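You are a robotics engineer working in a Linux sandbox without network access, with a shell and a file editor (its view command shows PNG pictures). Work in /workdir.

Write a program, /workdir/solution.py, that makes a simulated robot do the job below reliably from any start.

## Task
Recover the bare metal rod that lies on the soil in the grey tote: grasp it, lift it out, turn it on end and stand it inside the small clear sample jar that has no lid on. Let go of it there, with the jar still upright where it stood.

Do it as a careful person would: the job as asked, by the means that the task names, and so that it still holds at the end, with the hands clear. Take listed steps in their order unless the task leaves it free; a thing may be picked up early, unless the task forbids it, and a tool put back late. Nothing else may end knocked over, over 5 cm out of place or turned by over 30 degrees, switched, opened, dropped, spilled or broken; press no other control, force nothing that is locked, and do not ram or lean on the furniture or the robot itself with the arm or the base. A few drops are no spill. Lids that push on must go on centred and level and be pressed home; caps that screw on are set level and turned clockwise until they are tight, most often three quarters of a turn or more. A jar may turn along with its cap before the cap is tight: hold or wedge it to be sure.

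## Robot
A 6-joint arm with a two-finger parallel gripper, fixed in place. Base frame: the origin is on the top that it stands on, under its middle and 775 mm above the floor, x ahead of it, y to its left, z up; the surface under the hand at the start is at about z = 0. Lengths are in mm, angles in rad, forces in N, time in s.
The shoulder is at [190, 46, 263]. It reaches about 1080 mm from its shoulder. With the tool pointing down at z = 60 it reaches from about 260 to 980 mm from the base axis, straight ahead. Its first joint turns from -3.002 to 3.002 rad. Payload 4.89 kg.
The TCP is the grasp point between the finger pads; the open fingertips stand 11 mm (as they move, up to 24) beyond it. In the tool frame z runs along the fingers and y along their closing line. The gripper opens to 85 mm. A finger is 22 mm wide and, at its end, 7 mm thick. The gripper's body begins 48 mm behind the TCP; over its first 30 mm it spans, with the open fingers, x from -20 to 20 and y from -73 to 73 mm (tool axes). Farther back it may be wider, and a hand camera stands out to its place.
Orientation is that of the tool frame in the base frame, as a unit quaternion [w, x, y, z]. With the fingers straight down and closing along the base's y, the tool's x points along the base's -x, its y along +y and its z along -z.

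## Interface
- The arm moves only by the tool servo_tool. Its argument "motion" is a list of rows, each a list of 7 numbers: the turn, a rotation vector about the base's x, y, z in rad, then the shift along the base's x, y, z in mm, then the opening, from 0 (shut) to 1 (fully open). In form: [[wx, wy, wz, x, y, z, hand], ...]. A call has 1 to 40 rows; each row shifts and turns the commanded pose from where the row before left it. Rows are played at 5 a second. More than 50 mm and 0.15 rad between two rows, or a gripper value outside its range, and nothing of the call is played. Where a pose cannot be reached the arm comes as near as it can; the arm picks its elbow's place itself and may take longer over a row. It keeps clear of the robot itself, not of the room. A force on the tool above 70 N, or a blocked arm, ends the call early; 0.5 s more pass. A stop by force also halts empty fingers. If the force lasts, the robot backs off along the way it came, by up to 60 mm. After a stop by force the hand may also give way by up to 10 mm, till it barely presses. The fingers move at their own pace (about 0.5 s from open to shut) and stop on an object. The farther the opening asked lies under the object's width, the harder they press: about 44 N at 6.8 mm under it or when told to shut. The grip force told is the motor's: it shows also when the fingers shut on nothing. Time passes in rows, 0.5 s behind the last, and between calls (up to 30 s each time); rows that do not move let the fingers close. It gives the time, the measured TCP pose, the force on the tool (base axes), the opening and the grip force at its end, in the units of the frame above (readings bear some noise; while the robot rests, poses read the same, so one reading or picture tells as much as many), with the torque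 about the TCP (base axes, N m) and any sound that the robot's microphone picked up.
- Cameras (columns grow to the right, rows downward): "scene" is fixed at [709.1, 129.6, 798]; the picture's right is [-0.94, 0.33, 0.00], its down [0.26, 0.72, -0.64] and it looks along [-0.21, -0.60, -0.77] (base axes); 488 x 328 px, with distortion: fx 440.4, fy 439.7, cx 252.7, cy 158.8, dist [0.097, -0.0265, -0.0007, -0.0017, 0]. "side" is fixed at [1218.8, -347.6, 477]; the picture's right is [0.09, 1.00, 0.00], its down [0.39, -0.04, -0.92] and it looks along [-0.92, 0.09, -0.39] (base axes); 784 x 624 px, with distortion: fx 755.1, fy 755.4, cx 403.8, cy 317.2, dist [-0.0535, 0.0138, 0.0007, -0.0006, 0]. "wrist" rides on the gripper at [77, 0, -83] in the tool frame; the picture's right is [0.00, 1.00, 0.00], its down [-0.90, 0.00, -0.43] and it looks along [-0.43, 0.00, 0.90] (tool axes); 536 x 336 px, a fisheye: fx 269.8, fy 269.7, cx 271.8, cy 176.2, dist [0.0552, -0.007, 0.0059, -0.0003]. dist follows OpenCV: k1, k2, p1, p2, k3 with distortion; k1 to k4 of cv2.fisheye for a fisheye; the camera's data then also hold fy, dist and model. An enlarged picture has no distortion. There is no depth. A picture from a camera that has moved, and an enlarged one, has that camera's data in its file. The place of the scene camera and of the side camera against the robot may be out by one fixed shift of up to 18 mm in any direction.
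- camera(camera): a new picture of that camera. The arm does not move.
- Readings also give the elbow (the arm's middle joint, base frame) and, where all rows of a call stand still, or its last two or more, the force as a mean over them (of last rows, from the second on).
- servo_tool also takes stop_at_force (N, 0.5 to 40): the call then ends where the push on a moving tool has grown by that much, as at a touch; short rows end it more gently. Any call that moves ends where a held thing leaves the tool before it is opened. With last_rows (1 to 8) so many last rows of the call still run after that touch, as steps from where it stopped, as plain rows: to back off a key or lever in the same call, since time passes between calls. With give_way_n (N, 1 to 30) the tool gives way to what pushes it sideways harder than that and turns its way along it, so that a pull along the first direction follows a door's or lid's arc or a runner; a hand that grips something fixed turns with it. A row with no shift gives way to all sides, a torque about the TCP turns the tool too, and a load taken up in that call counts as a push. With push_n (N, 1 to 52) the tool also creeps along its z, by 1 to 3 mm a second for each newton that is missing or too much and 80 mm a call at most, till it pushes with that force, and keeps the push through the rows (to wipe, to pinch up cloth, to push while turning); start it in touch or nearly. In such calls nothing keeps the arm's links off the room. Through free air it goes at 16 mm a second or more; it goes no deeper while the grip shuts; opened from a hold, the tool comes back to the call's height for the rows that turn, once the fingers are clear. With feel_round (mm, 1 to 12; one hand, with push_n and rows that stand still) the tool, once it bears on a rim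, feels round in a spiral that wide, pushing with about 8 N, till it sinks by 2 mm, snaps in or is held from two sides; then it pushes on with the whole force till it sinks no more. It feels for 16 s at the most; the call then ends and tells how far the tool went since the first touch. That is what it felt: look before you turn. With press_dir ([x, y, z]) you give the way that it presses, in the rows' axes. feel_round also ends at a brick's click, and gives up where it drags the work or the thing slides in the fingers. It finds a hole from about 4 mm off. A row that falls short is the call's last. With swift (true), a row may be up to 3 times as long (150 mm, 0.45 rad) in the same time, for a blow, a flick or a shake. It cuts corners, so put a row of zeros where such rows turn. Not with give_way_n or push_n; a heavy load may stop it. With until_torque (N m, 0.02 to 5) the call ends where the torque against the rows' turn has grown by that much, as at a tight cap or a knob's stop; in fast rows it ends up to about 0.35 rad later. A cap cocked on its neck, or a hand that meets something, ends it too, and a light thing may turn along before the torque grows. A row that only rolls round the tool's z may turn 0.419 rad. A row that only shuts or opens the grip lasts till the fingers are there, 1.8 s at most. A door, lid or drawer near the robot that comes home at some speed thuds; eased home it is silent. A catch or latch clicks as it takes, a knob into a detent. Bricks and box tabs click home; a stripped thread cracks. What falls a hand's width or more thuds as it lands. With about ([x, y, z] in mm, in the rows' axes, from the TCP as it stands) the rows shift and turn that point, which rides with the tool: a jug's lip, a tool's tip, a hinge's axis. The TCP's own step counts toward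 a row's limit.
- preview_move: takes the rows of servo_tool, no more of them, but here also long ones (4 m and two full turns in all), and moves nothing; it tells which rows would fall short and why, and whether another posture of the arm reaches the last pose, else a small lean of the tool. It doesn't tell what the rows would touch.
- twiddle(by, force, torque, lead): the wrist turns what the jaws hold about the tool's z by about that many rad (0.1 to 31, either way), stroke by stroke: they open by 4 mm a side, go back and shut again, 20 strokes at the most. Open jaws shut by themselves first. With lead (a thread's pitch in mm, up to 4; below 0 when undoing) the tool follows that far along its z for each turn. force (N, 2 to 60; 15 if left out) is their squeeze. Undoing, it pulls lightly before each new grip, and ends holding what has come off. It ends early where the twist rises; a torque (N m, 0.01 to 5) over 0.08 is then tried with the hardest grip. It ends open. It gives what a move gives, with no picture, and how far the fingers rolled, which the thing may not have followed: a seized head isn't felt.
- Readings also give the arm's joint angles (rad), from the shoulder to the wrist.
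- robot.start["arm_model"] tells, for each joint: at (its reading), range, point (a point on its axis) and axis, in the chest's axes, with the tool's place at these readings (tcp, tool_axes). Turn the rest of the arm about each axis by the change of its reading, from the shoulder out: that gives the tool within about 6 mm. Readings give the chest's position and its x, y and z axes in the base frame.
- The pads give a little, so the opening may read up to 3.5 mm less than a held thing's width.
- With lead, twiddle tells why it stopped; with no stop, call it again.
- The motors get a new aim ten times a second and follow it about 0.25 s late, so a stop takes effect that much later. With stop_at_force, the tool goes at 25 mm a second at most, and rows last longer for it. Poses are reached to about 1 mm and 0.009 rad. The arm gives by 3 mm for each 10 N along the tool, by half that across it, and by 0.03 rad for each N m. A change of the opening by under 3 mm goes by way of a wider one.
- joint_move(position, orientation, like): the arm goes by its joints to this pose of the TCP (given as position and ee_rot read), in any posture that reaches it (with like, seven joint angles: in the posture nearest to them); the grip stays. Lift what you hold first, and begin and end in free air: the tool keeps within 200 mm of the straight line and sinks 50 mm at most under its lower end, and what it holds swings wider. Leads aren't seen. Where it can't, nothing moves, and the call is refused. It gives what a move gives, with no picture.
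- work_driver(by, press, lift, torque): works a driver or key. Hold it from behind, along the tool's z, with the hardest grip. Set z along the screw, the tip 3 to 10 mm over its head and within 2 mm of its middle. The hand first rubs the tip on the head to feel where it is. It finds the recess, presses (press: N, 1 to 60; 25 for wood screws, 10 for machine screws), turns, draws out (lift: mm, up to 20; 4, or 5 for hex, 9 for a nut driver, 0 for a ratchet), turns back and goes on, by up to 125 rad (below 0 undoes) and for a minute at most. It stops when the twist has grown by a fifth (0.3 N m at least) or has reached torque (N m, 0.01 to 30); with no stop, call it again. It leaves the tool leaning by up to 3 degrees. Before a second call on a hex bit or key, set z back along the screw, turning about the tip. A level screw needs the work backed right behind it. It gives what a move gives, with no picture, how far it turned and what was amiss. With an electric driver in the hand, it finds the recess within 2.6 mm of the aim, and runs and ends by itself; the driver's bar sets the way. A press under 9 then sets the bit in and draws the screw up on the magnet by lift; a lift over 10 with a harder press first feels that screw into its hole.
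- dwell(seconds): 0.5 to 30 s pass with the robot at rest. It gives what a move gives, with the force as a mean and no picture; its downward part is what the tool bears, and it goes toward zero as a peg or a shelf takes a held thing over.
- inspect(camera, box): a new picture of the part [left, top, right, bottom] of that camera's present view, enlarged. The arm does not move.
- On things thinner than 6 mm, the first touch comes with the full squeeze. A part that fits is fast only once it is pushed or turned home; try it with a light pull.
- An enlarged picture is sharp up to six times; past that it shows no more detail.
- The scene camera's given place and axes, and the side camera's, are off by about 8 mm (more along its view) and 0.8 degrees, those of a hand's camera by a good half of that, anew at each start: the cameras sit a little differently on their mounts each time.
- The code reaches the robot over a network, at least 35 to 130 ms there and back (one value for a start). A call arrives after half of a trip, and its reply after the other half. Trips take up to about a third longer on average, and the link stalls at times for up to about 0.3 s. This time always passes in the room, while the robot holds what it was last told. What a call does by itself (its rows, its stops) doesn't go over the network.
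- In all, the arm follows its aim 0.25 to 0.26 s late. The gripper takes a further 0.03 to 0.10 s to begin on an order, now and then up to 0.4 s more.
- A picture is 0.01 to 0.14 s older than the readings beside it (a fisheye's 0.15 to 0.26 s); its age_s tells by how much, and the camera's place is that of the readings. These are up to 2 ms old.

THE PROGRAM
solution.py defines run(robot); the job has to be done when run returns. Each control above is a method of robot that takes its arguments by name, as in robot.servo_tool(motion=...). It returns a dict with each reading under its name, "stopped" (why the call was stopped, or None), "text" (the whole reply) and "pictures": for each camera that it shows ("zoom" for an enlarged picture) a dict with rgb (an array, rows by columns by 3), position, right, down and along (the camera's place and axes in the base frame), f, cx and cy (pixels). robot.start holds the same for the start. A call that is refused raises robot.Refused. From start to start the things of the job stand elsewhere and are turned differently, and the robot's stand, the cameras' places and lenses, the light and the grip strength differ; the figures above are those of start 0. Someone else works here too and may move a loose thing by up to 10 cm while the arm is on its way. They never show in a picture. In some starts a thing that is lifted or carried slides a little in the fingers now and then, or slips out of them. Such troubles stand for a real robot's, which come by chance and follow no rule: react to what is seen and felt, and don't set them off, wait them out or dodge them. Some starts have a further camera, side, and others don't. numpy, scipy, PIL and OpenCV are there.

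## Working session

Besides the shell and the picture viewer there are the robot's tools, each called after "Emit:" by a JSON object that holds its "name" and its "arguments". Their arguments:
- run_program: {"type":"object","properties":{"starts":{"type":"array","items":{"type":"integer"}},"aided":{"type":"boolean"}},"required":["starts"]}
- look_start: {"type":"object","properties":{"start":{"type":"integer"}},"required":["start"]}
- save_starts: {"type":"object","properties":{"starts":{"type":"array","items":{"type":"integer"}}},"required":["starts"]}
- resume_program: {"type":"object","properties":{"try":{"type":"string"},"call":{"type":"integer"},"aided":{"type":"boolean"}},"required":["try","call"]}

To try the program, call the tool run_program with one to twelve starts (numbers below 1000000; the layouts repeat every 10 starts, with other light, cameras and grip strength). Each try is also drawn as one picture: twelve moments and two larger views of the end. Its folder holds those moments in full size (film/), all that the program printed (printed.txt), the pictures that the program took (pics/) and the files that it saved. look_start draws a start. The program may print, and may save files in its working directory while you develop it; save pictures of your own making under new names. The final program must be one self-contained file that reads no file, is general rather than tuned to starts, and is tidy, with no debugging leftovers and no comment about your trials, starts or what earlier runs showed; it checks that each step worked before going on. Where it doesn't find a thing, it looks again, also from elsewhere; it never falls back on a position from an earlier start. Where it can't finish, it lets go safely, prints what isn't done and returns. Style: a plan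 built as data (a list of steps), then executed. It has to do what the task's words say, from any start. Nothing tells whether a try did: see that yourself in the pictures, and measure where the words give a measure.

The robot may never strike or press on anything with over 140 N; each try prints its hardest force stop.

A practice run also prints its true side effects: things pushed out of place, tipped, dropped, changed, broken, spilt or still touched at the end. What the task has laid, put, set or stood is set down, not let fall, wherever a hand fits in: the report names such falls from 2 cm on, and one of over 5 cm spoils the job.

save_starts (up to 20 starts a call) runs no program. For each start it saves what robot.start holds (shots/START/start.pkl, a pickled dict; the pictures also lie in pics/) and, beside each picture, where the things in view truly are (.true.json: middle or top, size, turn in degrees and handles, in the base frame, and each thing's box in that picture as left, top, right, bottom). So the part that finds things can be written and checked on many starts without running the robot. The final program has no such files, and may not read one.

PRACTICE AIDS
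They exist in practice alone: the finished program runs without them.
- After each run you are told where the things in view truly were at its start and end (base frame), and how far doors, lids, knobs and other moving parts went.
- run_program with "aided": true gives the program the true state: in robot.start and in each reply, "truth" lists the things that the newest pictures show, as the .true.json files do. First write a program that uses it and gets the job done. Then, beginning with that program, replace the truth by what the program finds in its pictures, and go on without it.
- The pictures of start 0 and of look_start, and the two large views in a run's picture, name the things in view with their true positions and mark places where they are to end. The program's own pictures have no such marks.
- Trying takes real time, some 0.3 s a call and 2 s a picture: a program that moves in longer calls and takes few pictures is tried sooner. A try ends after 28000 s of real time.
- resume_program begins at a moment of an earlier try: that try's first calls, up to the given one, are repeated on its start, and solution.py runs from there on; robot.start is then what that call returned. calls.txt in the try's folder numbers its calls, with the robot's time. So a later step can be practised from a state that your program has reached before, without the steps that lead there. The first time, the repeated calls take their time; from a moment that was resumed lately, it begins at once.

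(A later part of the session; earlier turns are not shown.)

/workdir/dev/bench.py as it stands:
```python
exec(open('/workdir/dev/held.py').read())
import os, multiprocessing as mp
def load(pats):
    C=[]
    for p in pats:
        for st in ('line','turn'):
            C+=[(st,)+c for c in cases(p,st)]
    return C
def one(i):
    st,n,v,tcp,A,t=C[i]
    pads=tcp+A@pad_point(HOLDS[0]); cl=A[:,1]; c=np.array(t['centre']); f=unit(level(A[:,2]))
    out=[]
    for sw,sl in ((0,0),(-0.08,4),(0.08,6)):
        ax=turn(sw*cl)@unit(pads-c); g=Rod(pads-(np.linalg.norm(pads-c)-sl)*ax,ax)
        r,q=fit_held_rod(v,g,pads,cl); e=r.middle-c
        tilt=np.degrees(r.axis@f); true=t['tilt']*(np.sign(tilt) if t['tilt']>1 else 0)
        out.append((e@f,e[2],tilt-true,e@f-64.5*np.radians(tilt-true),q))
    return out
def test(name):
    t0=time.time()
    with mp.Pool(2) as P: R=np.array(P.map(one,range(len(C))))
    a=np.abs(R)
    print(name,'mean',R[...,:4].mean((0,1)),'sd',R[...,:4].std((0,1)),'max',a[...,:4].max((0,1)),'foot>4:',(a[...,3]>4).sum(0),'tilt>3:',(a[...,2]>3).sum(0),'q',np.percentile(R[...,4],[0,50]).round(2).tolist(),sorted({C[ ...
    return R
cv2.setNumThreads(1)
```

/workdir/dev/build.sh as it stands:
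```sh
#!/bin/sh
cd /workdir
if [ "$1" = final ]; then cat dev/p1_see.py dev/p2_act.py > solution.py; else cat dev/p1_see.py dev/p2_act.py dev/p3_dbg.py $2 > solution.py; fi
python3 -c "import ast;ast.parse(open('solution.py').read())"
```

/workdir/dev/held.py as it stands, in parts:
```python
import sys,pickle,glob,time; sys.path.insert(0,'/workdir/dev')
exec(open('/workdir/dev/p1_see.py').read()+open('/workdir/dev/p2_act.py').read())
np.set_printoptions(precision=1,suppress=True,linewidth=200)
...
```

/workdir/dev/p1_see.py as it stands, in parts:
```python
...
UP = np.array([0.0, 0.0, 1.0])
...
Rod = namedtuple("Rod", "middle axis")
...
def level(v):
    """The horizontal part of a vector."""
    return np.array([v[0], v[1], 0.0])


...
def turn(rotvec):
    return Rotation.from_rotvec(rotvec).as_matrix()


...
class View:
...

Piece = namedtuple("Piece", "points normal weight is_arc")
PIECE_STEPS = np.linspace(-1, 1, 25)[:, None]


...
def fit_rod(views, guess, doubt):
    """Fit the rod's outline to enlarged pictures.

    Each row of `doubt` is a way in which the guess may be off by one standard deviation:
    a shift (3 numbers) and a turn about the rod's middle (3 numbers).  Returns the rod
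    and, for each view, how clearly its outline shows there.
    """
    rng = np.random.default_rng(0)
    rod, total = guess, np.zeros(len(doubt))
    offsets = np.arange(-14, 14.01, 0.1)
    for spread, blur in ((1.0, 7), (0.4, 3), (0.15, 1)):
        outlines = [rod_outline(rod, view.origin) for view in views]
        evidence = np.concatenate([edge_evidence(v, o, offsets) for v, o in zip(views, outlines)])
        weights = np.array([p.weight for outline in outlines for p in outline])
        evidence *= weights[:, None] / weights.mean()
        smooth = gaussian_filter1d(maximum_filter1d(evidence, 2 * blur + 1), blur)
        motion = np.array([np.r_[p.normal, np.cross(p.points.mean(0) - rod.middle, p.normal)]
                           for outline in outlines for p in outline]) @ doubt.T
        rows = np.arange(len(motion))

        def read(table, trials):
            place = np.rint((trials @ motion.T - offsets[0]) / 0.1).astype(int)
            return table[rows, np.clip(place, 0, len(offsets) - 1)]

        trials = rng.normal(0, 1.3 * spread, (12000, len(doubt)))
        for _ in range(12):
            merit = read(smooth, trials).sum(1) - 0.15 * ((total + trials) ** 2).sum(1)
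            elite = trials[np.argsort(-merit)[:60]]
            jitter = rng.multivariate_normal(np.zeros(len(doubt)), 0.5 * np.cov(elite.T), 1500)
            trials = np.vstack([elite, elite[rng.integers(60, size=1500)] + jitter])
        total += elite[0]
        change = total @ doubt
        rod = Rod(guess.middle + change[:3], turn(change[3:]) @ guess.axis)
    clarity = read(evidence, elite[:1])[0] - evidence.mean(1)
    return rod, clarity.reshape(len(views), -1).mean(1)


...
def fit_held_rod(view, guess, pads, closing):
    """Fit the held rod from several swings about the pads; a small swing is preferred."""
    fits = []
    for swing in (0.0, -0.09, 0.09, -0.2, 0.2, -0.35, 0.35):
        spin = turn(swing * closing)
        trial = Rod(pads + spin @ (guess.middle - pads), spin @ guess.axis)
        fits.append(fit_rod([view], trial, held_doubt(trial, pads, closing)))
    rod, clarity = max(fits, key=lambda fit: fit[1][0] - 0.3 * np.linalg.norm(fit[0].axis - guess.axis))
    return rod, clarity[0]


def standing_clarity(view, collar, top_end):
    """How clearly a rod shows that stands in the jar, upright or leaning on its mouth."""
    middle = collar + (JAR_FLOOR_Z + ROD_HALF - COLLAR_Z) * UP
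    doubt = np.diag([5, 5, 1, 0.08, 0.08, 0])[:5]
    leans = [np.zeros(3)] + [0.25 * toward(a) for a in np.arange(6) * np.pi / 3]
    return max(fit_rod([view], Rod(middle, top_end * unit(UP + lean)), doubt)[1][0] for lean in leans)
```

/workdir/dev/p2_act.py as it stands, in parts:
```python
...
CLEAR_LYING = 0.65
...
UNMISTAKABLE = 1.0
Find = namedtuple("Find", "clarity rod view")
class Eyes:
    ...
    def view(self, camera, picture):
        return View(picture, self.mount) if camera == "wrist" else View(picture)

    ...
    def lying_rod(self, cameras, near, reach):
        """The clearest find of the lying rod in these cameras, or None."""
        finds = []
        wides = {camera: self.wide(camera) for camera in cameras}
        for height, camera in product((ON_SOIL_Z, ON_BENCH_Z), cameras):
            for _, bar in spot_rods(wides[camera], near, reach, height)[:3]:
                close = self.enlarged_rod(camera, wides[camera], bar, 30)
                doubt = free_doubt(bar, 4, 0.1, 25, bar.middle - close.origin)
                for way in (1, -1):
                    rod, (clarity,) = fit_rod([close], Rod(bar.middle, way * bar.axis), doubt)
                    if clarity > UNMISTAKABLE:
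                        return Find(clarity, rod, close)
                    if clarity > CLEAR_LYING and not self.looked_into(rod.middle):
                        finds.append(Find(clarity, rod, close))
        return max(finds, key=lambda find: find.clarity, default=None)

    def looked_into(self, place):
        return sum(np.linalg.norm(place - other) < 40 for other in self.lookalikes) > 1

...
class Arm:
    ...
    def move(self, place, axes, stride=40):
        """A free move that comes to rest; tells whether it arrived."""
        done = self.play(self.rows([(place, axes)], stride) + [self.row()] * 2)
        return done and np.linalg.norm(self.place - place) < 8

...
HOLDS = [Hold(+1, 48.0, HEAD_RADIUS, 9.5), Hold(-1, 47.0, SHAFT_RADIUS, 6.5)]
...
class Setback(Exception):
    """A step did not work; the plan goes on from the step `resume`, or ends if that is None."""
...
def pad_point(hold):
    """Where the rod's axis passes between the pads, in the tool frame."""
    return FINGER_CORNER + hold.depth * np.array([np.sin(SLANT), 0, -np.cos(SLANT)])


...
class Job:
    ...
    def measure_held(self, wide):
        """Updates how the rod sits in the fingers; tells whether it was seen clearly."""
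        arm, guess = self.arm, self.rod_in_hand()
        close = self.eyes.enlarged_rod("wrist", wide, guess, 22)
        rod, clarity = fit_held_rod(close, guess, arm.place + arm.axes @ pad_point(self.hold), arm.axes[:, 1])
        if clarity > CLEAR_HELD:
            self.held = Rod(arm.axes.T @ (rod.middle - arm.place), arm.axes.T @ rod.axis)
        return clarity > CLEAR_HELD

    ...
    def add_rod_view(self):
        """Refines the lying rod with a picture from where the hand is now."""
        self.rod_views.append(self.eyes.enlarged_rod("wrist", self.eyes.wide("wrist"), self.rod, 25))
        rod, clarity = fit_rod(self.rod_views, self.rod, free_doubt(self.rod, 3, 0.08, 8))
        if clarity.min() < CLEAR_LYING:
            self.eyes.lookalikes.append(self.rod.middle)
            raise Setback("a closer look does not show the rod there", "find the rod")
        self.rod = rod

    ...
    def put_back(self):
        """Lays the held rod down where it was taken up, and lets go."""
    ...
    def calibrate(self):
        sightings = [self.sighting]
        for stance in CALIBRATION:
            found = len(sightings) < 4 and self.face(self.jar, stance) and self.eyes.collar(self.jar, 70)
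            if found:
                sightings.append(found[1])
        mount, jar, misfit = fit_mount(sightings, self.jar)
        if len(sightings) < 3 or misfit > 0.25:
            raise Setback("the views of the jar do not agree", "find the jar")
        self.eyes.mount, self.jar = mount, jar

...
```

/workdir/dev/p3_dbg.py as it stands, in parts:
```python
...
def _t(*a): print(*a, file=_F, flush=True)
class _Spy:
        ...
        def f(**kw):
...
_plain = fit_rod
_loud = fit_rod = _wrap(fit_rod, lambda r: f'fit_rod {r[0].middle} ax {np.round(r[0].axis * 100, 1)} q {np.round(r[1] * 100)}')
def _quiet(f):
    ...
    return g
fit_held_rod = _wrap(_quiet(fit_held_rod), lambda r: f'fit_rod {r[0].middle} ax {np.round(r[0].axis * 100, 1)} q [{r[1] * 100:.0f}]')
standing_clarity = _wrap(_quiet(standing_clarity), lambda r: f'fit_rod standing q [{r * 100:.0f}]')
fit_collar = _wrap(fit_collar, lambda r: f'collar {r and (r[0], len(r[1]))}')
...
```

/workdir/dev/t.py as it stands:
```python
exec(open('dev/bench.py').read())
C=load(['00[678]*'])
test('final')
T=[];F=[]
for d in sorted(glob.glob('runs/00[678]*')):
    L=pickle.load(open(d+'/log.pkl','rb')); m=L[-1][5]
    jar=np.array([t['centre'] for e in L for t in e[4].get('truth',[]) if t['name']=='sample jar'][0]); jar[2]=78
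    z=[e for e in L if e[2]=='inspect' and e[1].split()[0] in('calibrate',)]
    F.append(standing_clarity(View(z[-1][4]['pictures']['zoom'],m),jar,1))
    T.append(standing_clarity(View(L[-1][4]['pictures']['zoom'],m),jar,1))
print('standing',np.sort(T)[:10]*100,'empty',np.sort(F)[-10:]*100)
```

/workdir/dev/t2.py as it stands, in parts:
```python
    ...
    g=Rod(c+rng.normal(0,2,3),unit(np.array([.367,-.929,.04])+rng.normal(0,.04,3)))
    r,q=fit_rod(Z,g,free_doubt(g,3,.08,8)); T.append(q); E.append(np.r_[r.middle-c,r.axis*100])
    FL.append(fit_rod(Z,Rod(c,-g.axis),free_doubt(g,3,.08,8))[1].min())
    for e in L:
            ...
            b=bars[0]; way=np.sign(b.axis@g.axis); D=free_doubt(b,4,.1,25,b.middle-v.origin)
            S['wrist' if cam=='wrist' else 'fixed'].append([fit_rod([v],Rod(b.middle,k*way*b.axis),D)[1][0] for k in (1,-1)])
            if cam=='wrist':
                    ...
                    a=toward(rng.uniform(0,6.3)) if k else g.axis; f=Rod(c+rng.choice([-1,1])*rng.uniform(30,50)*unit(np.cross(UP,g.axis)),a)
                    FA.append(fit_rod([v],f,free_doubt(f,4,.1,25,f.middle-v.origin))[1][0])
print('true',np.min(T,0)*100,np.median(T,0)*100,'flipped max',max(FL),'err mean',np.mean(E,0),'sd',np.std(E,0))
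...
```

```bash
cd /workdir; python3 - <<'E'
s=open('dev/p1_see.py').read()
s=s.replace('''Piece = namedtuple("Piece", "points normal weight is_arc")
''','''Piece = namedtuple("Piece", "points normal weight is_arc")
Fit = namedtuple("Fit", "rod merit clarity")
''')
s=s.replace('''    a shift (3 numbers) and a turn about the rod's middle (3 numbers).  Returns the rod
    and, for each view, how clearly its outline shows there.
''','''    a shift (3 numbers) and a turn about the rod's middle (3 numbers).  The merit ranks
    rival fits; the clarity tells how well the outline shows in the poorest view.
''')
s=s.replace('''        evidence *= weights[:, None] / weights.mean()
''','')
s=s.replace("merit = read(smooth, trials).sum(1) - 0.15 * ((total + trials) ** 2).sum(1)","merit = read(smooth, trials) @ weights - 0.2 * ((total + trials) ** 2).sum(1)")
s=s.replace('''    clarity = read(evidence, elite[:1])[0] - evidence.mean(1)
    return rod, clarity.reshape(len(views), -1).mean(1)
''','''    contrast = read(evidence, elite[:1])[0] - evidence.mean(1)
    return Fit(rod, np.average(contrast, weights=weights), contrast.reshape(len(views), -1).mean(1).min())
''')
s=s.replace('''    rod, clarity = max(fits, key=lambda fit: fit[1][0] - 0.3 * np.linalg.norm(fit[0].axis - guess.axis))
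    return rod, clarity[0]
''','''    return max(fits, key=lambda fit: fit.merit - 0.3 * np.linalg.norm(fit.rod.axis - guess.axis))
''')
s=s.replace("doubt)[1][0] for lean in leans)","doubt).clarity for lean in leans)")
open('dev/p1_see.py','w').write(s)
s=open('dev/p2_act.py').read()
s=s.replace('''                for way in (1, -1):
                    rod, (clarity,) = fit_rod([close], Rod(bar.middle, way * bar.axis), doubt)
                    if clarity > UNMISTAKABLE:
                        return Find(clarity, rod, close)
                    if clarity > CLEAR_LYING and not self.looked_into(rod.middle):
                        finds.append(Find(clarity, rod, close))
''','''                fit = max((fit_rod([close], Rod(bar.middle, way * bar.axis), doubt) for way in (1, -1)),
                          key=lambda fit: fit.merit)
                if fit.clarity > UNMISTAKABLE:
                    return Find(fit.clarity, fit.rod, close)
                if fit.clarity > CLEAR_LYING and not self.looked_into(fit.rod.middle):
                    finds.append(Find(fit.clarity, fit.rod, close))
''')
s=s.replace('''        rod, clarity = fit_held_rod(close, guess, arm.place + arm.axes @ pad_point(self.hold), arm.axes[:, 1])
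''','''        pads = arm.place + arm.axes @ pad_point(self.hold)
        rod, _, clarity = fit_held_rod(close, guess, pads, arm.axes[:, 1])
''')
s=s.replace("rod, clarity = fit_rod(self.rod_views","rod, _, clarity = fit_rod(self.rod_views").replace("if clarity.min() < CLEAR_LYING","if clarity < CLEAR_LYING")
open('dev/p2_act.py','w').write(s)
s=open('dev/p3_dbg.py').read()
s=s.replace("q {np.round(r[1] * 100)}')","q [{r[2] * 100:.0f}] m {r[1] * 100:.0f}')").replace("q [{r[1] * 100:.0f}]')\nstanding","q [{r[2] * 100:.0f}] m {r[1] * 100:.0f}')\nstanding")
open('dev/p3_dbg.py','w').write(s)
E
sed -i 's/r,q=fit_held_rod/r,_,q=fit_held_rod/' dev/bench.py
sed -i 's/r,q=fit_rod(Z/r,_,q=fit_rod(Z/; s/8))\[1\].min()/8))[2]/; s/D)\[1\]\[0\]/D)[2]/; s/origin))\[1\]\[0\]/origin))[2]/' dev/t2.py
export OMP_NUM_THREADS=1 OPENBLAS_NUM_THREADS=1; python3 dev/t2.py; python3 dev/t.py
```

```text
true 75.20857 101.102936 flipped max 0.500133 err mean [ -0.2  -0.3   0.8  36.7 -93.    3.6] sd [0.5 0.5 0.3 0.2 0.1 0.5]
wrist true [ 97.  105.5 108.6 110.1 111.1 111.8] flip [60.8 61.7 61.8 64.5] least gap 42.492073
fixed true [106.5 109.3 110.7 111.7 111.7 112.6] flip [61.  64.2 65.  65.4] least gap 50.700974
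false [31.7 35.6 35.9 37.4 38.8]
final mean [1.3 0.4 0.7 0.5] sd [0.8 0.7 0.9 1. ] max [2.8 2.6 4.3 6. ] foot>4: [0 0 1] tilt>3: [0 0 1] q [0.66, 0.85] ['l28'] 125s
standing [50.  57.  58.7 60.3 60.4 60.8 61.5 61.7 61.8 62.4] empty [27.9 28.  28.3 28.5 30.1 30.4 30.5 31.4 32.8 33. ]
```

```bash
cd /workdir; sed -i 's/^CLEAR_LYING = .*/CLEAR_LYING = 0.55/; s/^CLEAR_HELD = .*/CLEAR_HELD = 0.45/; s/^CLEAR_IN_JAR = .*/CLEAR_IN_JAR = 0.42/; s/^UNMISTAKABLE = .*/UNMISTAKABLE = 0.9/' dev/p2_act.py; dev/build.sh debug
cat > dev/foot.py <<'E'
import sys,re,glob,numpy as np
# last aim fit vs truth, and tilt truth at the bottom
for d in sorted(sum((glob.glob(f'runs/{p}*') for p in sys.argv[1:]),[])):
    t=open(d+'/trace.txt').read(); s=t[t.rfind('== lower'):]
    m=re.search(r'truth \[\(\[(.*?)\], \S+, (\d+)\), \(\[(.*?)\]',s)
    if m:
        a,b=eval(m.group(1)),eval(m.group(3)); print(d.split('start')[1]+f':{np.hypot(a[0]-b[0],a[1]-b[1]):.0f}mm/{m.group(2)}deg/{t[t.rfind("== line"):t.rfind("== lower")].count("fit_rod")}',end='  ')
print()
E
```

```text
(no output)
```

Emit:
{"name": "run_program", "arguments": {"starts": [54,55,56,57,58,59,60,61,62,63,68,70], "aided": true}}

```text
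start 54: the program ran to its end; ended at 66 s after 57 calls; force stops 0; side effects: none; picture: runs/009_start54/film.png
truly, at the start (base frame, mm): thick metal rod middle [690.0, -169.0, 82.0], turned 17.0 degrees; sample jar middle [468.0, -600.0, 47.0], turned -72.0 degrees; hand rake middle [529.0, 169.0, 21.0], turned 45.0 degrees; soil probe middle [325.0, 43.0, 10.0], turned 45.0 degrees; high spot switch middle [319.0, 148.0, 65.0], turned to 18.0 degrees (shut -18.0, open 18.0); dusting brush middle [477.0, 287.0, 8.0], turned 45.0 degrees
truly, at the end (base frame, mm): thick metal rod middle [468.0, -601.0, 68.0], turned -4.0 degrees; sample jar middle [468.0, -600.0, 47.0], turned -72.0 degrees
truly, parts that move: high spot switch turns from -18 (shut) to 18 (open) degrees: 18 at the start, 18 to 18 on the way, 18 at the end
Done: the rod stands in the jar.

start 55: the program ran to its end; ended at 65 s after 57 calls; force stops 0; side effects: none; picture: runs/009_start55/film.png
truly, at the start (base frame, mm): thick metal rod middle [690.0, -169.0, 82.0], turned 17.0 degrees; sample jar middle [579.0, -577.0, 47.0], turned 89.0 degrees; hand rake middle [529.0, 169.0, 21.0], turned 45.0 degrees
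truly, at the end (base frame, mm): thick metal rod middle [577.0, -577.0, 68.0], turned 2.0 degrees; sample jar middle [579.0, -577.0, 47.0], turned 89.0 degrees
Done: the rod stands in the jar.

start 56: the program ran to its end; ended at 63 s after 57 calls; force stops 0; side effects: none; picture: runs/009_start56/film.png
truly, at the start (base frame, mm): thick metal rod middle [725.0, -205.0, 82.0], turned 17.0 degrees; sample jar middle [521.0, -434.0, 47.0], turned 120.0 degrees
truly, at the end (base frame, mm): thick metal rod middle [521.0, -434.0, 68.0], turned 8.0 degrees; sample jar middle [521.0, -434.0, 47.0], turned 120.0 degrees
Done: the rod stands in the jar.

start 57: the program ran to its end; ended at 68 s after 61 calls; force stops 0; side effects: none; picture: runs/009_start57/film.png
truly, at the start (base frame, mm): thick metal rod middle [725.0, -205.0, 82.0], turned 17.0 degrees; sample jar middle [596.0, -640.0, 47.0], turned 41.0 degrees; hand rake middle [564.0, 133.0, 21.0], turned 45.0 degrees; high spot switch middle [354.0, 112.0, 65.0], turned to 18.0 degrees (shut -18.0, open 18.0); soil probe middle [361.0, 7.0, 10.0], turned 45.0 degrees
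truly, at the end (base frame, mm): thick metal rod middle [597.0, -641.0, 68.0], turned -2.0 degrees; sample jar middle [596.0, -640.0, 47.0], turned 41.0 degrees
truly, parts that move: high spot switch turns from -18 (shut) to 18 (open) degrees: 18 at the start, 18 to 18 on the way, 18 at the end
Done: the rod stands in the jar.

start 58: the program ran to its end; ended at 66 s after 57 calls; force stops 0; side effects: none; picture: runs/009_start58/film.png
truly, at the start (base frame, mm): thick metal rod middle [690.0, -169.0, 82.0], turned 17.0 degrees; sample jar middle [559.0, -434.0, 47.0], turned -17.0 degrees; hand rake middle [529.0, 169.0, 21.0], turned 45.0 degrees
truly, at the end (base frame, mm): thick metal rod middle [558.0, -433.0, 68.0], turned 7.0 degrees; sample jar middle [559.0, -434.0, 47.0], turned -17.0 degrees
Done: the rod stands in the jar.

start 59: the program ran to its end; ended at 63 s after 60 calls; force stops 0; side effects: none; picture: runs/009_start59/film.png
truly, at the start (base frame, mm): thick metal rod middle [725.0, -205.0, 82.0], turned 17.0 degrees; sample jar middle [816.0, -685.0, 47.0], turned -64.0 degrees; high spot switch middle [354.0, 112.0, 65.0], turned to 18.0 degrees (shut -18.0, open 18.0); hand rake middle [564.0, 133.0, 21.0], turned 45.0 degrees; soil probe middle [361.0, 7.0, 10.0], turned 45.0 degrees; light bar switch middle [311.0, 156.0, 65.0], turned to 18.0 degrees (shut -18.0, open 18.0)
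truly, at the end (base frame, mm): thick metal rod middle [816.0, -684.0, 68.0], turned 6.0 degrees; sample jar middle [816.0, -685.0, 47.0], turned -64.0 degrees; soil tamper middle [927.0, -657.0, 68.0], turned -45.0 degrees; sleeved rod middle [1103.0, -594.0, 80.0], turned 5.0 degrees; sleeved rod middle [1103.0, -509.0, 80.0], turned 155.0 degrees
truly, parts that move: high spot switch turns from -18 (shut) to 18 (open) degrees: 18 at the start, 18 to 18 on the way, 18 at the end; light bar switch turns from -18 (shut) to 18 (open) degrees: 18 at the start, 18 to 18 on the way, 18 at the end
Done: the rod stands in the jar.

start 60: the program ran to its end; ended at 60 s after 57 calls; force stops 0; side effects: none; picture: runs/009_start60/film.png
truly, at the start (base frame, mm): thick metal rod middle [725.0, -205.0, 82.0], turned 17.0 degrees; sample jar middle [574.0, -431.0, 47.0], turned -169.0 degrees
truly, at the end (base frame, mm): thick metal rod middle [573.0, -431.0, 68.0], turned 10.0 degrees; sample jar middle [574.0, -431.0, 47.0], turned -169.0 degrees
Done: the rod stands in the jar.

start 61: the program ran to its end; ended at 67 s after 61 calls; force stops 0; side effects: none; picture: runs/009_start61/film.png
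truly, at the start (base frame, mm): thick metal rod middle [690.0, -169.0, 82.0], turned 17.0 degrees; sample jar middle [485.0, -633.0, 47.0], turned 31.0 degrees
truly, at the end (base frame, mm): thick metal rod middle [484.0, -634.0, 68.0], turned -5.0 degrees; sample jar middle [485.0, -633.0, 47.0], turned 31.0 degrees
Done: the rod stands in the jar.

start 62: the program ran to its end; ended at 61 s after 57 calls; force stops 0; side effects: none; picture: runs/009_start62/film.png
truly, at the start (base frame, mm): thick metal rod middle [690.0, -169.0, 82.0], turned 17.0 degrees; sample jar middle [592.0, -495.0, 47.0], turned 173.0 degrees
truly, at the end (base frame, mm): thick metal rod middle [594.0, -494.0, 68.0], turned 9.0 degrees; sample jar middle [592.0, -495.0, 47.0], turned 173.0 degrees
Done: the rod stands in the jar.

start 63: the program ran to its end; ended at 67 s after 57 calls; force stops 0; side effects: none; picture: runs/009_start63/film.png
truly, at the start (base frame, mm): thick metal rod middle [654.0, -134.0, 82.0], turned 17.0 degrees; sample jar middle [659.0, -621.0, 47.0], turned 28.0 degrees; hand rake middle [493.0, 204.0, 21.0], turned 45.0 degrees; soil probe middle [290.0, 78.0, 10.0], turned 45.0 degrees; high spot switch middle [283.0, 183.0, 65.0], turned to 18.0 degrees (shut -18.0, open 18.0)
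truly, at the end (base frame, mm): thick metal rod middle [658.0, -620.0, 68.0], turned 5.0 degrees; sample jar middle [659.0, -621.0, 47.0], turned 28.0 degrees; soil tamper middle [856.0, -587.0, 68.0], turned -45.0 degrees
truly, parts that move: high spot switch turns from -18 (shut) to 18 (open) degrees: 18 at the start, 18 to 18 on the way, 18 at the end
Done: the rod stands in the jar.

start 68: the program ran to its end; ended at 62 s after 57 calls; force stops 0; side effects: none; picture: runs/009_start68/film.png
truly, at the start (base frame, mm): thick metal rod middle [690.0, -169.0, 82.0], turned 17.0 degrees; sample jar middle [559.0, -434.0, 47.0], turned -17.0 degrees; soil probe middle [325.0, 43.0, 10.0], turned 45.0 degrees; high spot switch middle [319.0, 148.0, 65.0], turned to 18.0 degrees (shut -18.0, open 18.0)
truly, at the end (base frame, mm): thick metal rod middle [559.0, -435.0, 68.0], turned 11.0 degrees; sample jar middle [559.0, -434.0, 47.0], turned -17.0 degrees
truly, parts that move: high spot switch turns from -18 (shut) to 18 (open) degrees: 18 at the start, 18 to 18 on the way, 18 at the end
Done: the rod stands in the jar.

start 70: the program ran to its end; ended at 62 s after 57 calls; force stops 0; side effects: none; picture: runs/009_start70/film.png
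truly, at the start (base frame, mm): thick metal rod middle [725.0, -205.0, 82.0], turned 17.0 degrees; sample jar middle [574.0, -431.0, 47.0], turned -169.0 degrees
truly, at the end (base frame, mm): thick metal rod middle [572.0, -432.0, 68.0], turned 10.0 degrees; sample jar middle [574.0, -431.0, 47.0], turned -169.0 degrees
Done: the rod stands in the jar.
```

```bash
cd /workdir; python3 dev/stats.py 009 | cut -c1-170; python3 dev/foot.py 009
```

```text
009_start54 mf0.08 | 28.8 -0. 50.9/-70.1 | 26.9 0.2 51.4/-71.3 | 27.2 0.3 51.9/-71.5 | footz 5. []
009_start55 mf0.08 | 29.7 0. 49.8/-70.8 | 27.7 -0.4 52.6/-71.6 | 27.4 -0.2 52.6/-71.9 | footz 4.8 []
009_start56 mf0.07 | 30.1 0. 50.3/-70.5 | 28.2 0.5 51.5/-71.4 | 27.5 0.7 51.6/-71.5 | footz 5.4 []
009_start57 mf0.10 | 31.4 -0. 50.9/-70.8 | 29.3 -0.1 51.6/-72.1 | 28.7 -0.2 52.9/-72.5 | footz 5.2 []
009_start58 mf0.07 | 30.4 -0. 49.8/-70.8 | 28.4 -0.2 50.1/-71.6 | 33.8 -0.2 53.6/-68.4 | footz 5. []
009_start59 mf0.17 | 29. -0. 51.4/-70.6 | 24.9 0.7 52.7/-65.2 | 27.4 1.2 55./-64. | footz 4.6 []
009_start60 mf0.08 | 29.5 0. 49.6/-70.9 | 27.5 0.1 51.5/-71.5 | 29.3 -0.2 54.4/-71.8 | footz 4.7 []
009_start61 mf0.08 | 28.2 -0. 48.7/-71. | 27. -0.4 50.1/-71.4 | 27.3 -0.6 50.1/-71.8 | footz 4.6 []
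009_start62 mf0.07 | 30. 0. 51./-70.6 | 28. 0.6 52.5/-71.6 | 27.9 0.4 53.6/-72. | footz 4.2 []
009_start63 mf0.07 | 29.4 0. 50.4/-70.1 | 27.6 0.1 52.4/-71.2 | 27.6 0.3 53.2/-72. | footz 3.5 []
009_start68 mf0.07 | 29.1 -0. 51.4/-70.8 | 27.1 0.2 53.4/-71.4 | 27.1 0.1 54.4/-72.3 | footz 4.2 []
009_start70 mf0.06 | 31.3 0. 49.8/-70.5 | 29.8 0.8 50.1/-70.5 | 29.2 0.9 51.2/-72. | footz 4.6 []
look over the bench 24 max<100: [61, 61, 65] min>100: [101, 110, 114, 118]
find the rod 24 max<100: [59, 61, 92] min>100: [102, 112, 115, 117]
measure the rod [(76, 't59'), (91, 't62'), (97, 't57'), (98, 't55'), (99, 't63'), (100, 't54')] median 114.0
turn the rod on end [(82, 't55'), (84, 't62'), (89, 't63'), (90, 't58'), (92, 't59'), (95, 't70')] median 96.0
line the rod up with the jar [(66, 't70'), (67, 't63'), (70, 't70'), (72, 't63'), (77, 't62'), (81, 't55')] median 84.5
check that the rod stands in the jar [(57, 't70'), (64, 't63'), (68, 't62'), (71, 't68'), (72, 't54'), (72, 't55')] median 72.0
54:1mm/2deg/2  55:3mm/1deg/2  56:1mm/1deg/2  57:1mm/2deg/2  58:4mm/3deg/2  59:3mm/2deg/2  60:1mm/1deg/2  61:2mm/1deg/2  62:1mm/1deg/2  63:3mm/1deg/2  68:2mm/1deg/2  70:3mm/1deg/2  
```

```bash
cd /workdir; grep -E "collar \(|mount|short" runs/009_start59/trace.txt | cut -c1-120 | head -12; sed -i 's/misfit > 0.25/misfit > 0.4/' dev/p2_act.py
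cat > dev/inject.py <<'E'


# ======== fault injection (FAULTS: layout -> list of (kind, args))
_JARS = [(574,-431),(485,-634),(592,-496),(659,-621),(468,-600),(579,-577),(521,-434),(595,-641),(559,-434),(816,-685)]
class _Inj:
    def __init__(s, r):
        s._r = r; s.start = r.start; s.Refused = r.Refused
        j = [t['centre'] for t in r.start['truth'] if t['name'] == 'sample jar'][0]
        s.f = _S['faults'] = list(FAULTS.get(int(np.argmin([np.hypot(j[0]-x, j[1]-y) for x, y in _JARS])), []))
        print('FAULTS', s.f); _t('FAULTS', s.f)
    def __getattr__(s, k): return getattr(s._r, k)
    def servo_tool(s, **kw):
        if s.f and s.f[0][0] == 'slip' and _S['step'].startswith(s.f[0][1]) and _S['job'].held and len(kw['motion']) > 3:
            m = kw['motion']; n = max(1, int(len(m) * s.f.pop(0)[2]))
            rows = m[:n] + [[0]*6+[0.5]]*3 + [[0]*7]*3
            r = s._r.servo_tool(**dict(kw, motion=rows)) if 'stop_at_force' not in kw else (s._r.servo_tool(**dict(kw, motion=m[:n])), s._r.servo_tool(motion=rows[n:]))[1]
            r = dict(r); r['stopped'] = 'INJECTED slip'; return r
        return s._r.servo_tool(**kw)
def _pre(st):
    def g(job):
        F = _S['faults']
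        while F and F[0][0] != 'slip' and st.name.startswith(F[0][1]):
            k, _, *a = F.pop(0); _t('INJECT', k, a); _S['step'] = 'inject'; _S['job'] = job
            d = np.array([*a[:2], 0.0]) if len(a) > 1 else None
            if k == 'jar': job.jar = job.jar + d
            if k == 'both': job.jar = job.jar + d; job.arm.move(job.arm.place + d, job.arm.axes)
            if k == 'rod':
                job.rod = Rod(job.rod.middle + d, job.rod.axis); job.rod_hint = job.rod.middle
                for v in job.rod_views: v.origin = v.origin + d
            if k == 'shaft': job.failed_holds.append(HOLDS[0])
            if k == 'blind': job.eyes.fixed = []
            if k == 'noside': job.eyes.fixed = ['scene']
            if k == 'giveup': raise Setback('injected')
            if k == 'relay':
                job.rod = Rod(job.rod.middle + d + (a[3] if len(a) > 3 else -10) * UP, turn(a[2] * UP) @ job.rod.axis)
                job.put_back(); job.arm.move(level(job.arm.place) + 330 * UP, job.arm.axes); job.rod_hint = None; job.tote = None
                raise Setback('relaid', 'find the rod')
        st.action(job)
    return st._replace(action=g)
PLAN = [_pre(s) for s in PLAN]
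_run2 = run
def run(robot): _run2(_Inj(robot))
E
cat > dev/inj.sh <<'E'
#!/bin/sh
cd /workdir; (echo "FAULTS = $1"; cat dev/inject.py) > dev/inj_tmp.py; dev/build.sh debug dev/inj_tmp.py
E
chmod +x dev/inj.sh
dev/inj.sh "{0:[('slip','lift',0.6)],1:[('slip','turn',0.5)],2:[('slip','carry',0.3)],3:[('slip','carry',0.75)],4:[('slip','carry',0.9)],5:[('slip','line',0.8)],6:[('slip','lower',0.5)],7:[('slip','turn',0.9)],8:[('slip','carry',0.55)],9:[('slip','carry',0.5)]}"
```

```text
       collar (array([ 822.3, -684.5,   78.4]), 72)
       collar (array([ 817. , -678.8,   76. ]), 71)
     13 would fall short: row 2, 3, 4, 5, 6, 7, 8, 9, 10, 11 (row 2: joint 3 at its end (1 is at the shoulder); short by
     14 would fall short: row 2, 3, 4, 5, 6, 7, 8, 9 (row 2: joint 3 at its end (1 is at the shoulder); short by 1.0 mm 
     15 would fall short: row 1, 2, 3, 4, 5, 6, 7, 8 (row 1: joint 3 at its end (1 is at the shoulder); short by 1.0 mm 
       collar (array([ 821.5, -684.3,   79.6]), 68)
       collar (array([ 821. , -681. ,   77.5]), 68)
       mount [-3.  -2.1 -3.1] [ 7.  -2.3 -0.8] jar [ 815.8 -684.1   77.4] misfit 0.17
       collar (array([ 815.4, -684.2,   77.4]), 72)
       collar (array([ 815.5, -683.9,   78.1]), 61)
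       collar (array([ 816.7, -684. ,   77.6]), 59)
       collar (array([ 816.6, -684.9,   76.7]), 59)
```

Emit:
{"name": "run_program", "arguments": {"starts": [20,21,22,23,24,25,26,27,28,29], "aided": true}}

```text
start 20: the program ran to its end; ended at 90 s after 75 calls; force stops 0; side effects: none; picture: runs/010_start20/film.png
truly, at the start (base frame, mm): thick metal rod middle [725.0, -205.0, 82.0], turned 17.0 degrees; sample jar middle [574.0, -431.0, 47.0], turned -169.0 degrees
truly, at the end (base frame, mm): thick metal rod middle [574.0, -431.0, 68.0], turned 26.0 degrees; sample jar middle [574.0, -431.0, 47.0], turned -169.0 degrees
truly, parts that move: high spot switch turns from -18 (shut) to 18 (open) degrees: 18 at the start, 18 to 18 on the way, 18 at the end
FAULTS [('slip', 'lift', 0.6)]
lift the rod out: the rod slipped out of the fingers
see where the rod fell: the rod has to be picked up again
Done: the rod stands in the jar.

start 21: the program ran to its end; ended at 108 s after 90 calls; force stops 0; side effects: none; picture: runs/010_start21/film.png
truly, at the start (base frame, mm): thick metal rod middle [690.0, -170.0, 82.0], turned 17.0 degrees; sample jar middle [485.0, -634.0, 47.0], turned 31.0 degrees
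truly, at the end (base frame, mm): thick metal rod middle [483.0, -633.0, 68.0], turned 154.0 degrees; sample jar middle [485.0, -634.0, 47.0], turned 31.0 degrees
FAULTS [('slip', 'turn', 0.5)]
turn the rod on end: the rod slipped out of the fingers
see where the rod fell: the rod has to be picked up again
grasp the rod: the hand met something on its way down
Done: the rod stands in the jar.

start 22: the program ran to its end; ended at 52 s after 51 calls; force stops 0; side effects: none; picture: runs/010_start22/film.png
truly, at the start (base frame, mm): thick metal rod middle [690.0, -170.0, 82.0], turned 17.0 degrees; sample jar middle [592.0, -496.0, 47.0], turned 173.0 degrees
truly, at the end (base frame, mm): thick metal rod middle [534.0, -304.0, 12.0], turned -153.0 degrees; sample jar middle [592.0, -496.0, 47.0], turned 173.0 degrees
FAULTS [('slip', 'carry', 0.3)]
carry the rod to the jar: the rod slipped out of the fingers
see where the rod fell: the rod has to be picked up again
choose a hold: the rod lies where the hand cannot get at it
Not done: the rod is not known to stand in the jar (stopped at 'choose a hold').

start 23: the program ran to its end; ended at 230 s after 298 calls; force stops 0; side effects: none; picture: runs/010_start23/film.png
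truly, at the start (base frame, mm): thick metal rod middle [654.0, -134.0, 82.0], turned 17.0 degrees; sample jar middle [659.0, -621.0, 47.0], turned 28.0 degrees; hand rake middle [493.0, 204.0, 21.0], turned 45.0 degrees
truly, at the end (base frame, mm): thick metal rod middle [524.0, -610.0, 12.0], turned 85.0 degrees; sample jar middle [679.0, -636.0, 47.0], turned 45.0 degrees; tote lid middle [1032.0, 172.0, 123.0], turned -39.0 degrees; tote lid middle [1029.0, 176.0, 110.0], turned -39.0 degrees; stock tote middle [1029.0, 176.0, 52.0], turned -39.0 degrees; sleeved rod middle [1033.0, -438.0, 80.0], turned 155.0 degrees; jar lid middle [1259.0, -268.0, 8.0], turned -45.0 degrees; jar lid middle [1332.0, -330.0, 89.0], turned -49.0 degrees; sleeved rod middle [1075.0, -480.0, 80.0], turned -155.0 degrees; soil scoop middle [1209.0, -417.0, 21.0], turned -45.0 degrees
FAULTS [('slip', 'carry', 0.75)]
carry the rod to the jar: the rod slipped out of the fingers
see where the rod fell: the rod has to be picked up again
measure the rod: a closer look does not show the rod there
measure the rod: a closer look does not show the rod there
measure the rod: a closer look does not show the rod there
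measure the rod: a closer look does not show the rod there
measure the rod: a closer look does not show the rod there
measure the rod: a closer look does not show the rod there
measure the rod: a closer look does not show the rod there
choose a hold: the rod lies where the hand cannot get at it
Not done: the rod is not known to stand in the jar (stopped at 'choose a hold').

start 24: the program ran to its end; ended at 83 s after 78 calls; force stops 0; side effects: rod front on the floor; picture: runs/010_start24/film.png
truly, at the start (base frame, mm): thick metal rod middle [690.0, -169.0, 82.0], turned 17.0 degrees; sample jar middle [468.0, -600.0, 47.0], turned -72.0 degrees
truly, at the end (base frame, mm): sample jar middle [468.0, -600.0, 47.0], turned -72.0 degrees; hand rake middle [529.0, 169.0, 21.0], turned 45.0 degrees; dusting brush middle [477.0, 287.0, 8.0], turned 45.0 degrees; high spot switch middle [319.0, 148.0, 65.0], turned to 18.0 degrees (shut -18.0, open 18.0); soil probe middle [325.0, 43.0, 10.0], turned 45.0 degrees; light bar switch middle [276.0, 191.0, 65.0], turned to 18.0 degrees (shut -18.0, open 18.0); bench spray bottle trigger middle [467.0, 560.0, 180.0], turned to -0.0 degrees (shut 0.0, open 20.0); bench spray bottle middle [459.0, 531.0, 112.0], turned -105.0 degrees; low spot switch middle [232.0, 234.0, 65.0], turned to 18.0 degrees (shut -18.0, open 18.0)
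truly, parts that move: high spot switch turns from -18 (shut) to 18 (open) degrees: 18 at the start, 18 to 18 on the way, 18 at the end; light bar switch turns from -18 (shut) to 18 (open) degrees: 18 at the start, 18 to 18 on the way, 18 at the end; bench spray bottle trigger turns from 0 (shut) to 20 (open) degrees: -0 at the start, -0 to -0 on the way, -0 at the end; low spot switch turns from -18 (shut) to 18 (open) degrees: 18 at the start, 18 to 18 on the way, 18 at the end
FAULTS [('slip', 'carry', 0.9)]
carry the rod to the jar: the rod slipped out of the fingers
see where the rod fell: the rod has to be picked up again
choose a hold: the rod lies where the hand cannot get at it
Not done: the rod is not known to stand in the jar (stopped at 'choose a hold').

start 25: the program ran to its end; ended at 53 s after 50 calls; force stops 0; side effects: none; picture: runs/010_start25/film.png
truly, at the start (base frame, mm): thick metal rod middle [690.0, -169.0, 82.0], turned 17.0 degrees; sample jar middle [579.0, -577.0, 47.0], turned 89.0 degrees
truly, at the end (base frame, mm): thick metal rod middle [581.0, -581.0, 68.0], turned 2.0 degrees; sample jar middle [579.0, -577.0, 47.0], turned 89.0 degrees
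FAULTS [('slip', 'line', 0.8)]
line the rod up with the jar: the rod slipped out of the fingers
Done: the rod stands in the jar.

start 26: the program ran to its end; ended at 60 s after 56 calls; force stops 0; side effects: none; picture: runs/010_start26/film.png
truly, at the start (base frame, mm): thick metal rod middle [725.0, -205.0, 82.0], turned 17.0 degrees; sample jar middle [521.0, -434.0, 47.0], turned 120.0 degrees
truly, at the end (base frame, mm): thick metal rod middle [521.0, -435.0, 68.0], turned 2.0 degrees; sample jar middle [521.0, -434.0, 47.0], turned 120.0 degrees
FAULTS [('slip', 'lower', 0.5)]
lower the rod into the jar: the rod slipped out of the fingers
Done: the rod stands in the jar.

start 27: the program ran to its end; ended at 49 s after 43 calls; force stops 0; side effects: none; picture: runs/010_start27/film.png
truly, at the start (base frame, mm): thick metal rod middle [725.0, -205.0, 82.0], turned 17.0 degrees; sample jar middle [595.0, -641.0, 47.0], turned 41.0 degrees
truly, at the end (base frame, mm): thick metal rod middle [759.0, -154.0, 82.0], turned 67.0 degrees; sample jar middle [595.0, -641.0, 47.0], turned 41.0 degrees
FAULTS [('slip', 'turn', 0.9)]
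turn the rod on end: the rod slipped out of the fingers
see where the rod fell: the rod has to be picked up again
choose a hold: the rod lies where the hand cannot get at it
Not done: the rod is not known to stand in the jar (stopped at 'choose a hold').

start 28: the program ran to its end; ended at 71 s after 78 calls; force stops 0; side effects: none; picture: runs/010_start28/film.png
truly, at the start (base frame, mm): thick metal rod middle [690.0, -170.0, 82.0], turned 17.0 degrees; sample jar middle [559.0, -434.0, 47.0], turned -17.0 degrees
truly, at the end (base frame, mm): thick metal rod middle [552.0, -321.0, 12.0], turned 41.0 degrees; sample jar middle [559.0, -434.0, 47.0], turned -17.0 degrees
FAULTS [('slip', 'carry', 0.55)]
carry the rod to the jar: the rod slipped out of the fingers
see where the rod fell: the rod has to be picked up again
measure the rod: a closer look does not show the rod there
measure the rod: a closer look does not show the rod there
measure the rod: a closer look does not show the rod there
choose a hold: the rod lies where the hand cannot get at it
Not done: the rod is not known to stand in the jar (stopped at 'choose a hold').

start 29: the program ran to its end; ended at 50 s after 54 calls; force stops 0; side effects: jar tipped; jar was pushed out of place; picture: runs/010_start29/film.png
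truly, at the start (base frame, mm): thick metal rod middle [725.0, -205.0, 82.0], turned 17.0 degrees; sample jar middle [815.0, -685.0, 47.0], turned -64.0 degrees
truly, at the end (base frame, mm): thick metal rod middle [795.0, -649.0, 12.0], turned -114.0 degrees; sample jar middle [1041.0, -855.0, 30.0], turned -14.0 degrees; soil tamper middle [926.0, -658.0, 68.0], turned -45.0 degrees; sleeved rod middle [1103.0, -509.0, 80.0], turned 155.0 degrees
FAULTS [('slip', 'carry', 0.5)]
carry the rod to the jar: the rod slipped out of the fingers
see where the rod fell: the rod has to be picked up again
choose a hold: the rod lies where the hand cannot get at it
Not done: the rod is not known to stand in the jar (stopped at 'choose a hold').
```

```bash
cd /workdir; wc -l dev/*.py; cat dev/build.sh; cat dev/inj.sh
```

```text
   61 dev/base.py
   25 dev/bench.py
    8 dev/foot.py
   23 dev/held.py
   43 dev/inj_tmp.py
   42 dev/inject.py
   16 dev/mont.py
  372 dev/p1_see.py
  532 dev/p2_act.py
   53 dev/p3_dbg.py
   19 dev/stats.py
   11 dev/t.py
   27 dev/t2.py
   36 dev/test_fit.py
   17 dev/test_spot.py
   51 dev/v1.py
   52 dev/v2.py
 1388 total
#!/bin/sh
cd /workdir
if [ "$1" = final ]; then cat dev/p1_see.py dev/p2_act.py > solution.py; else cat dev/p1_see.py dev/p2_act.py dev/p3_dbg.py $2 > solution.py; fi
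python3 -c "import ast;ast.parse(open('solution.py').read())"
#!/bin/sh
cd /workdir; (echo "FAULTS = $1"; cat dev/inject.py) > dev/inj_tmp.py; dev/build.sh debug dev/inj_tmp.py
```

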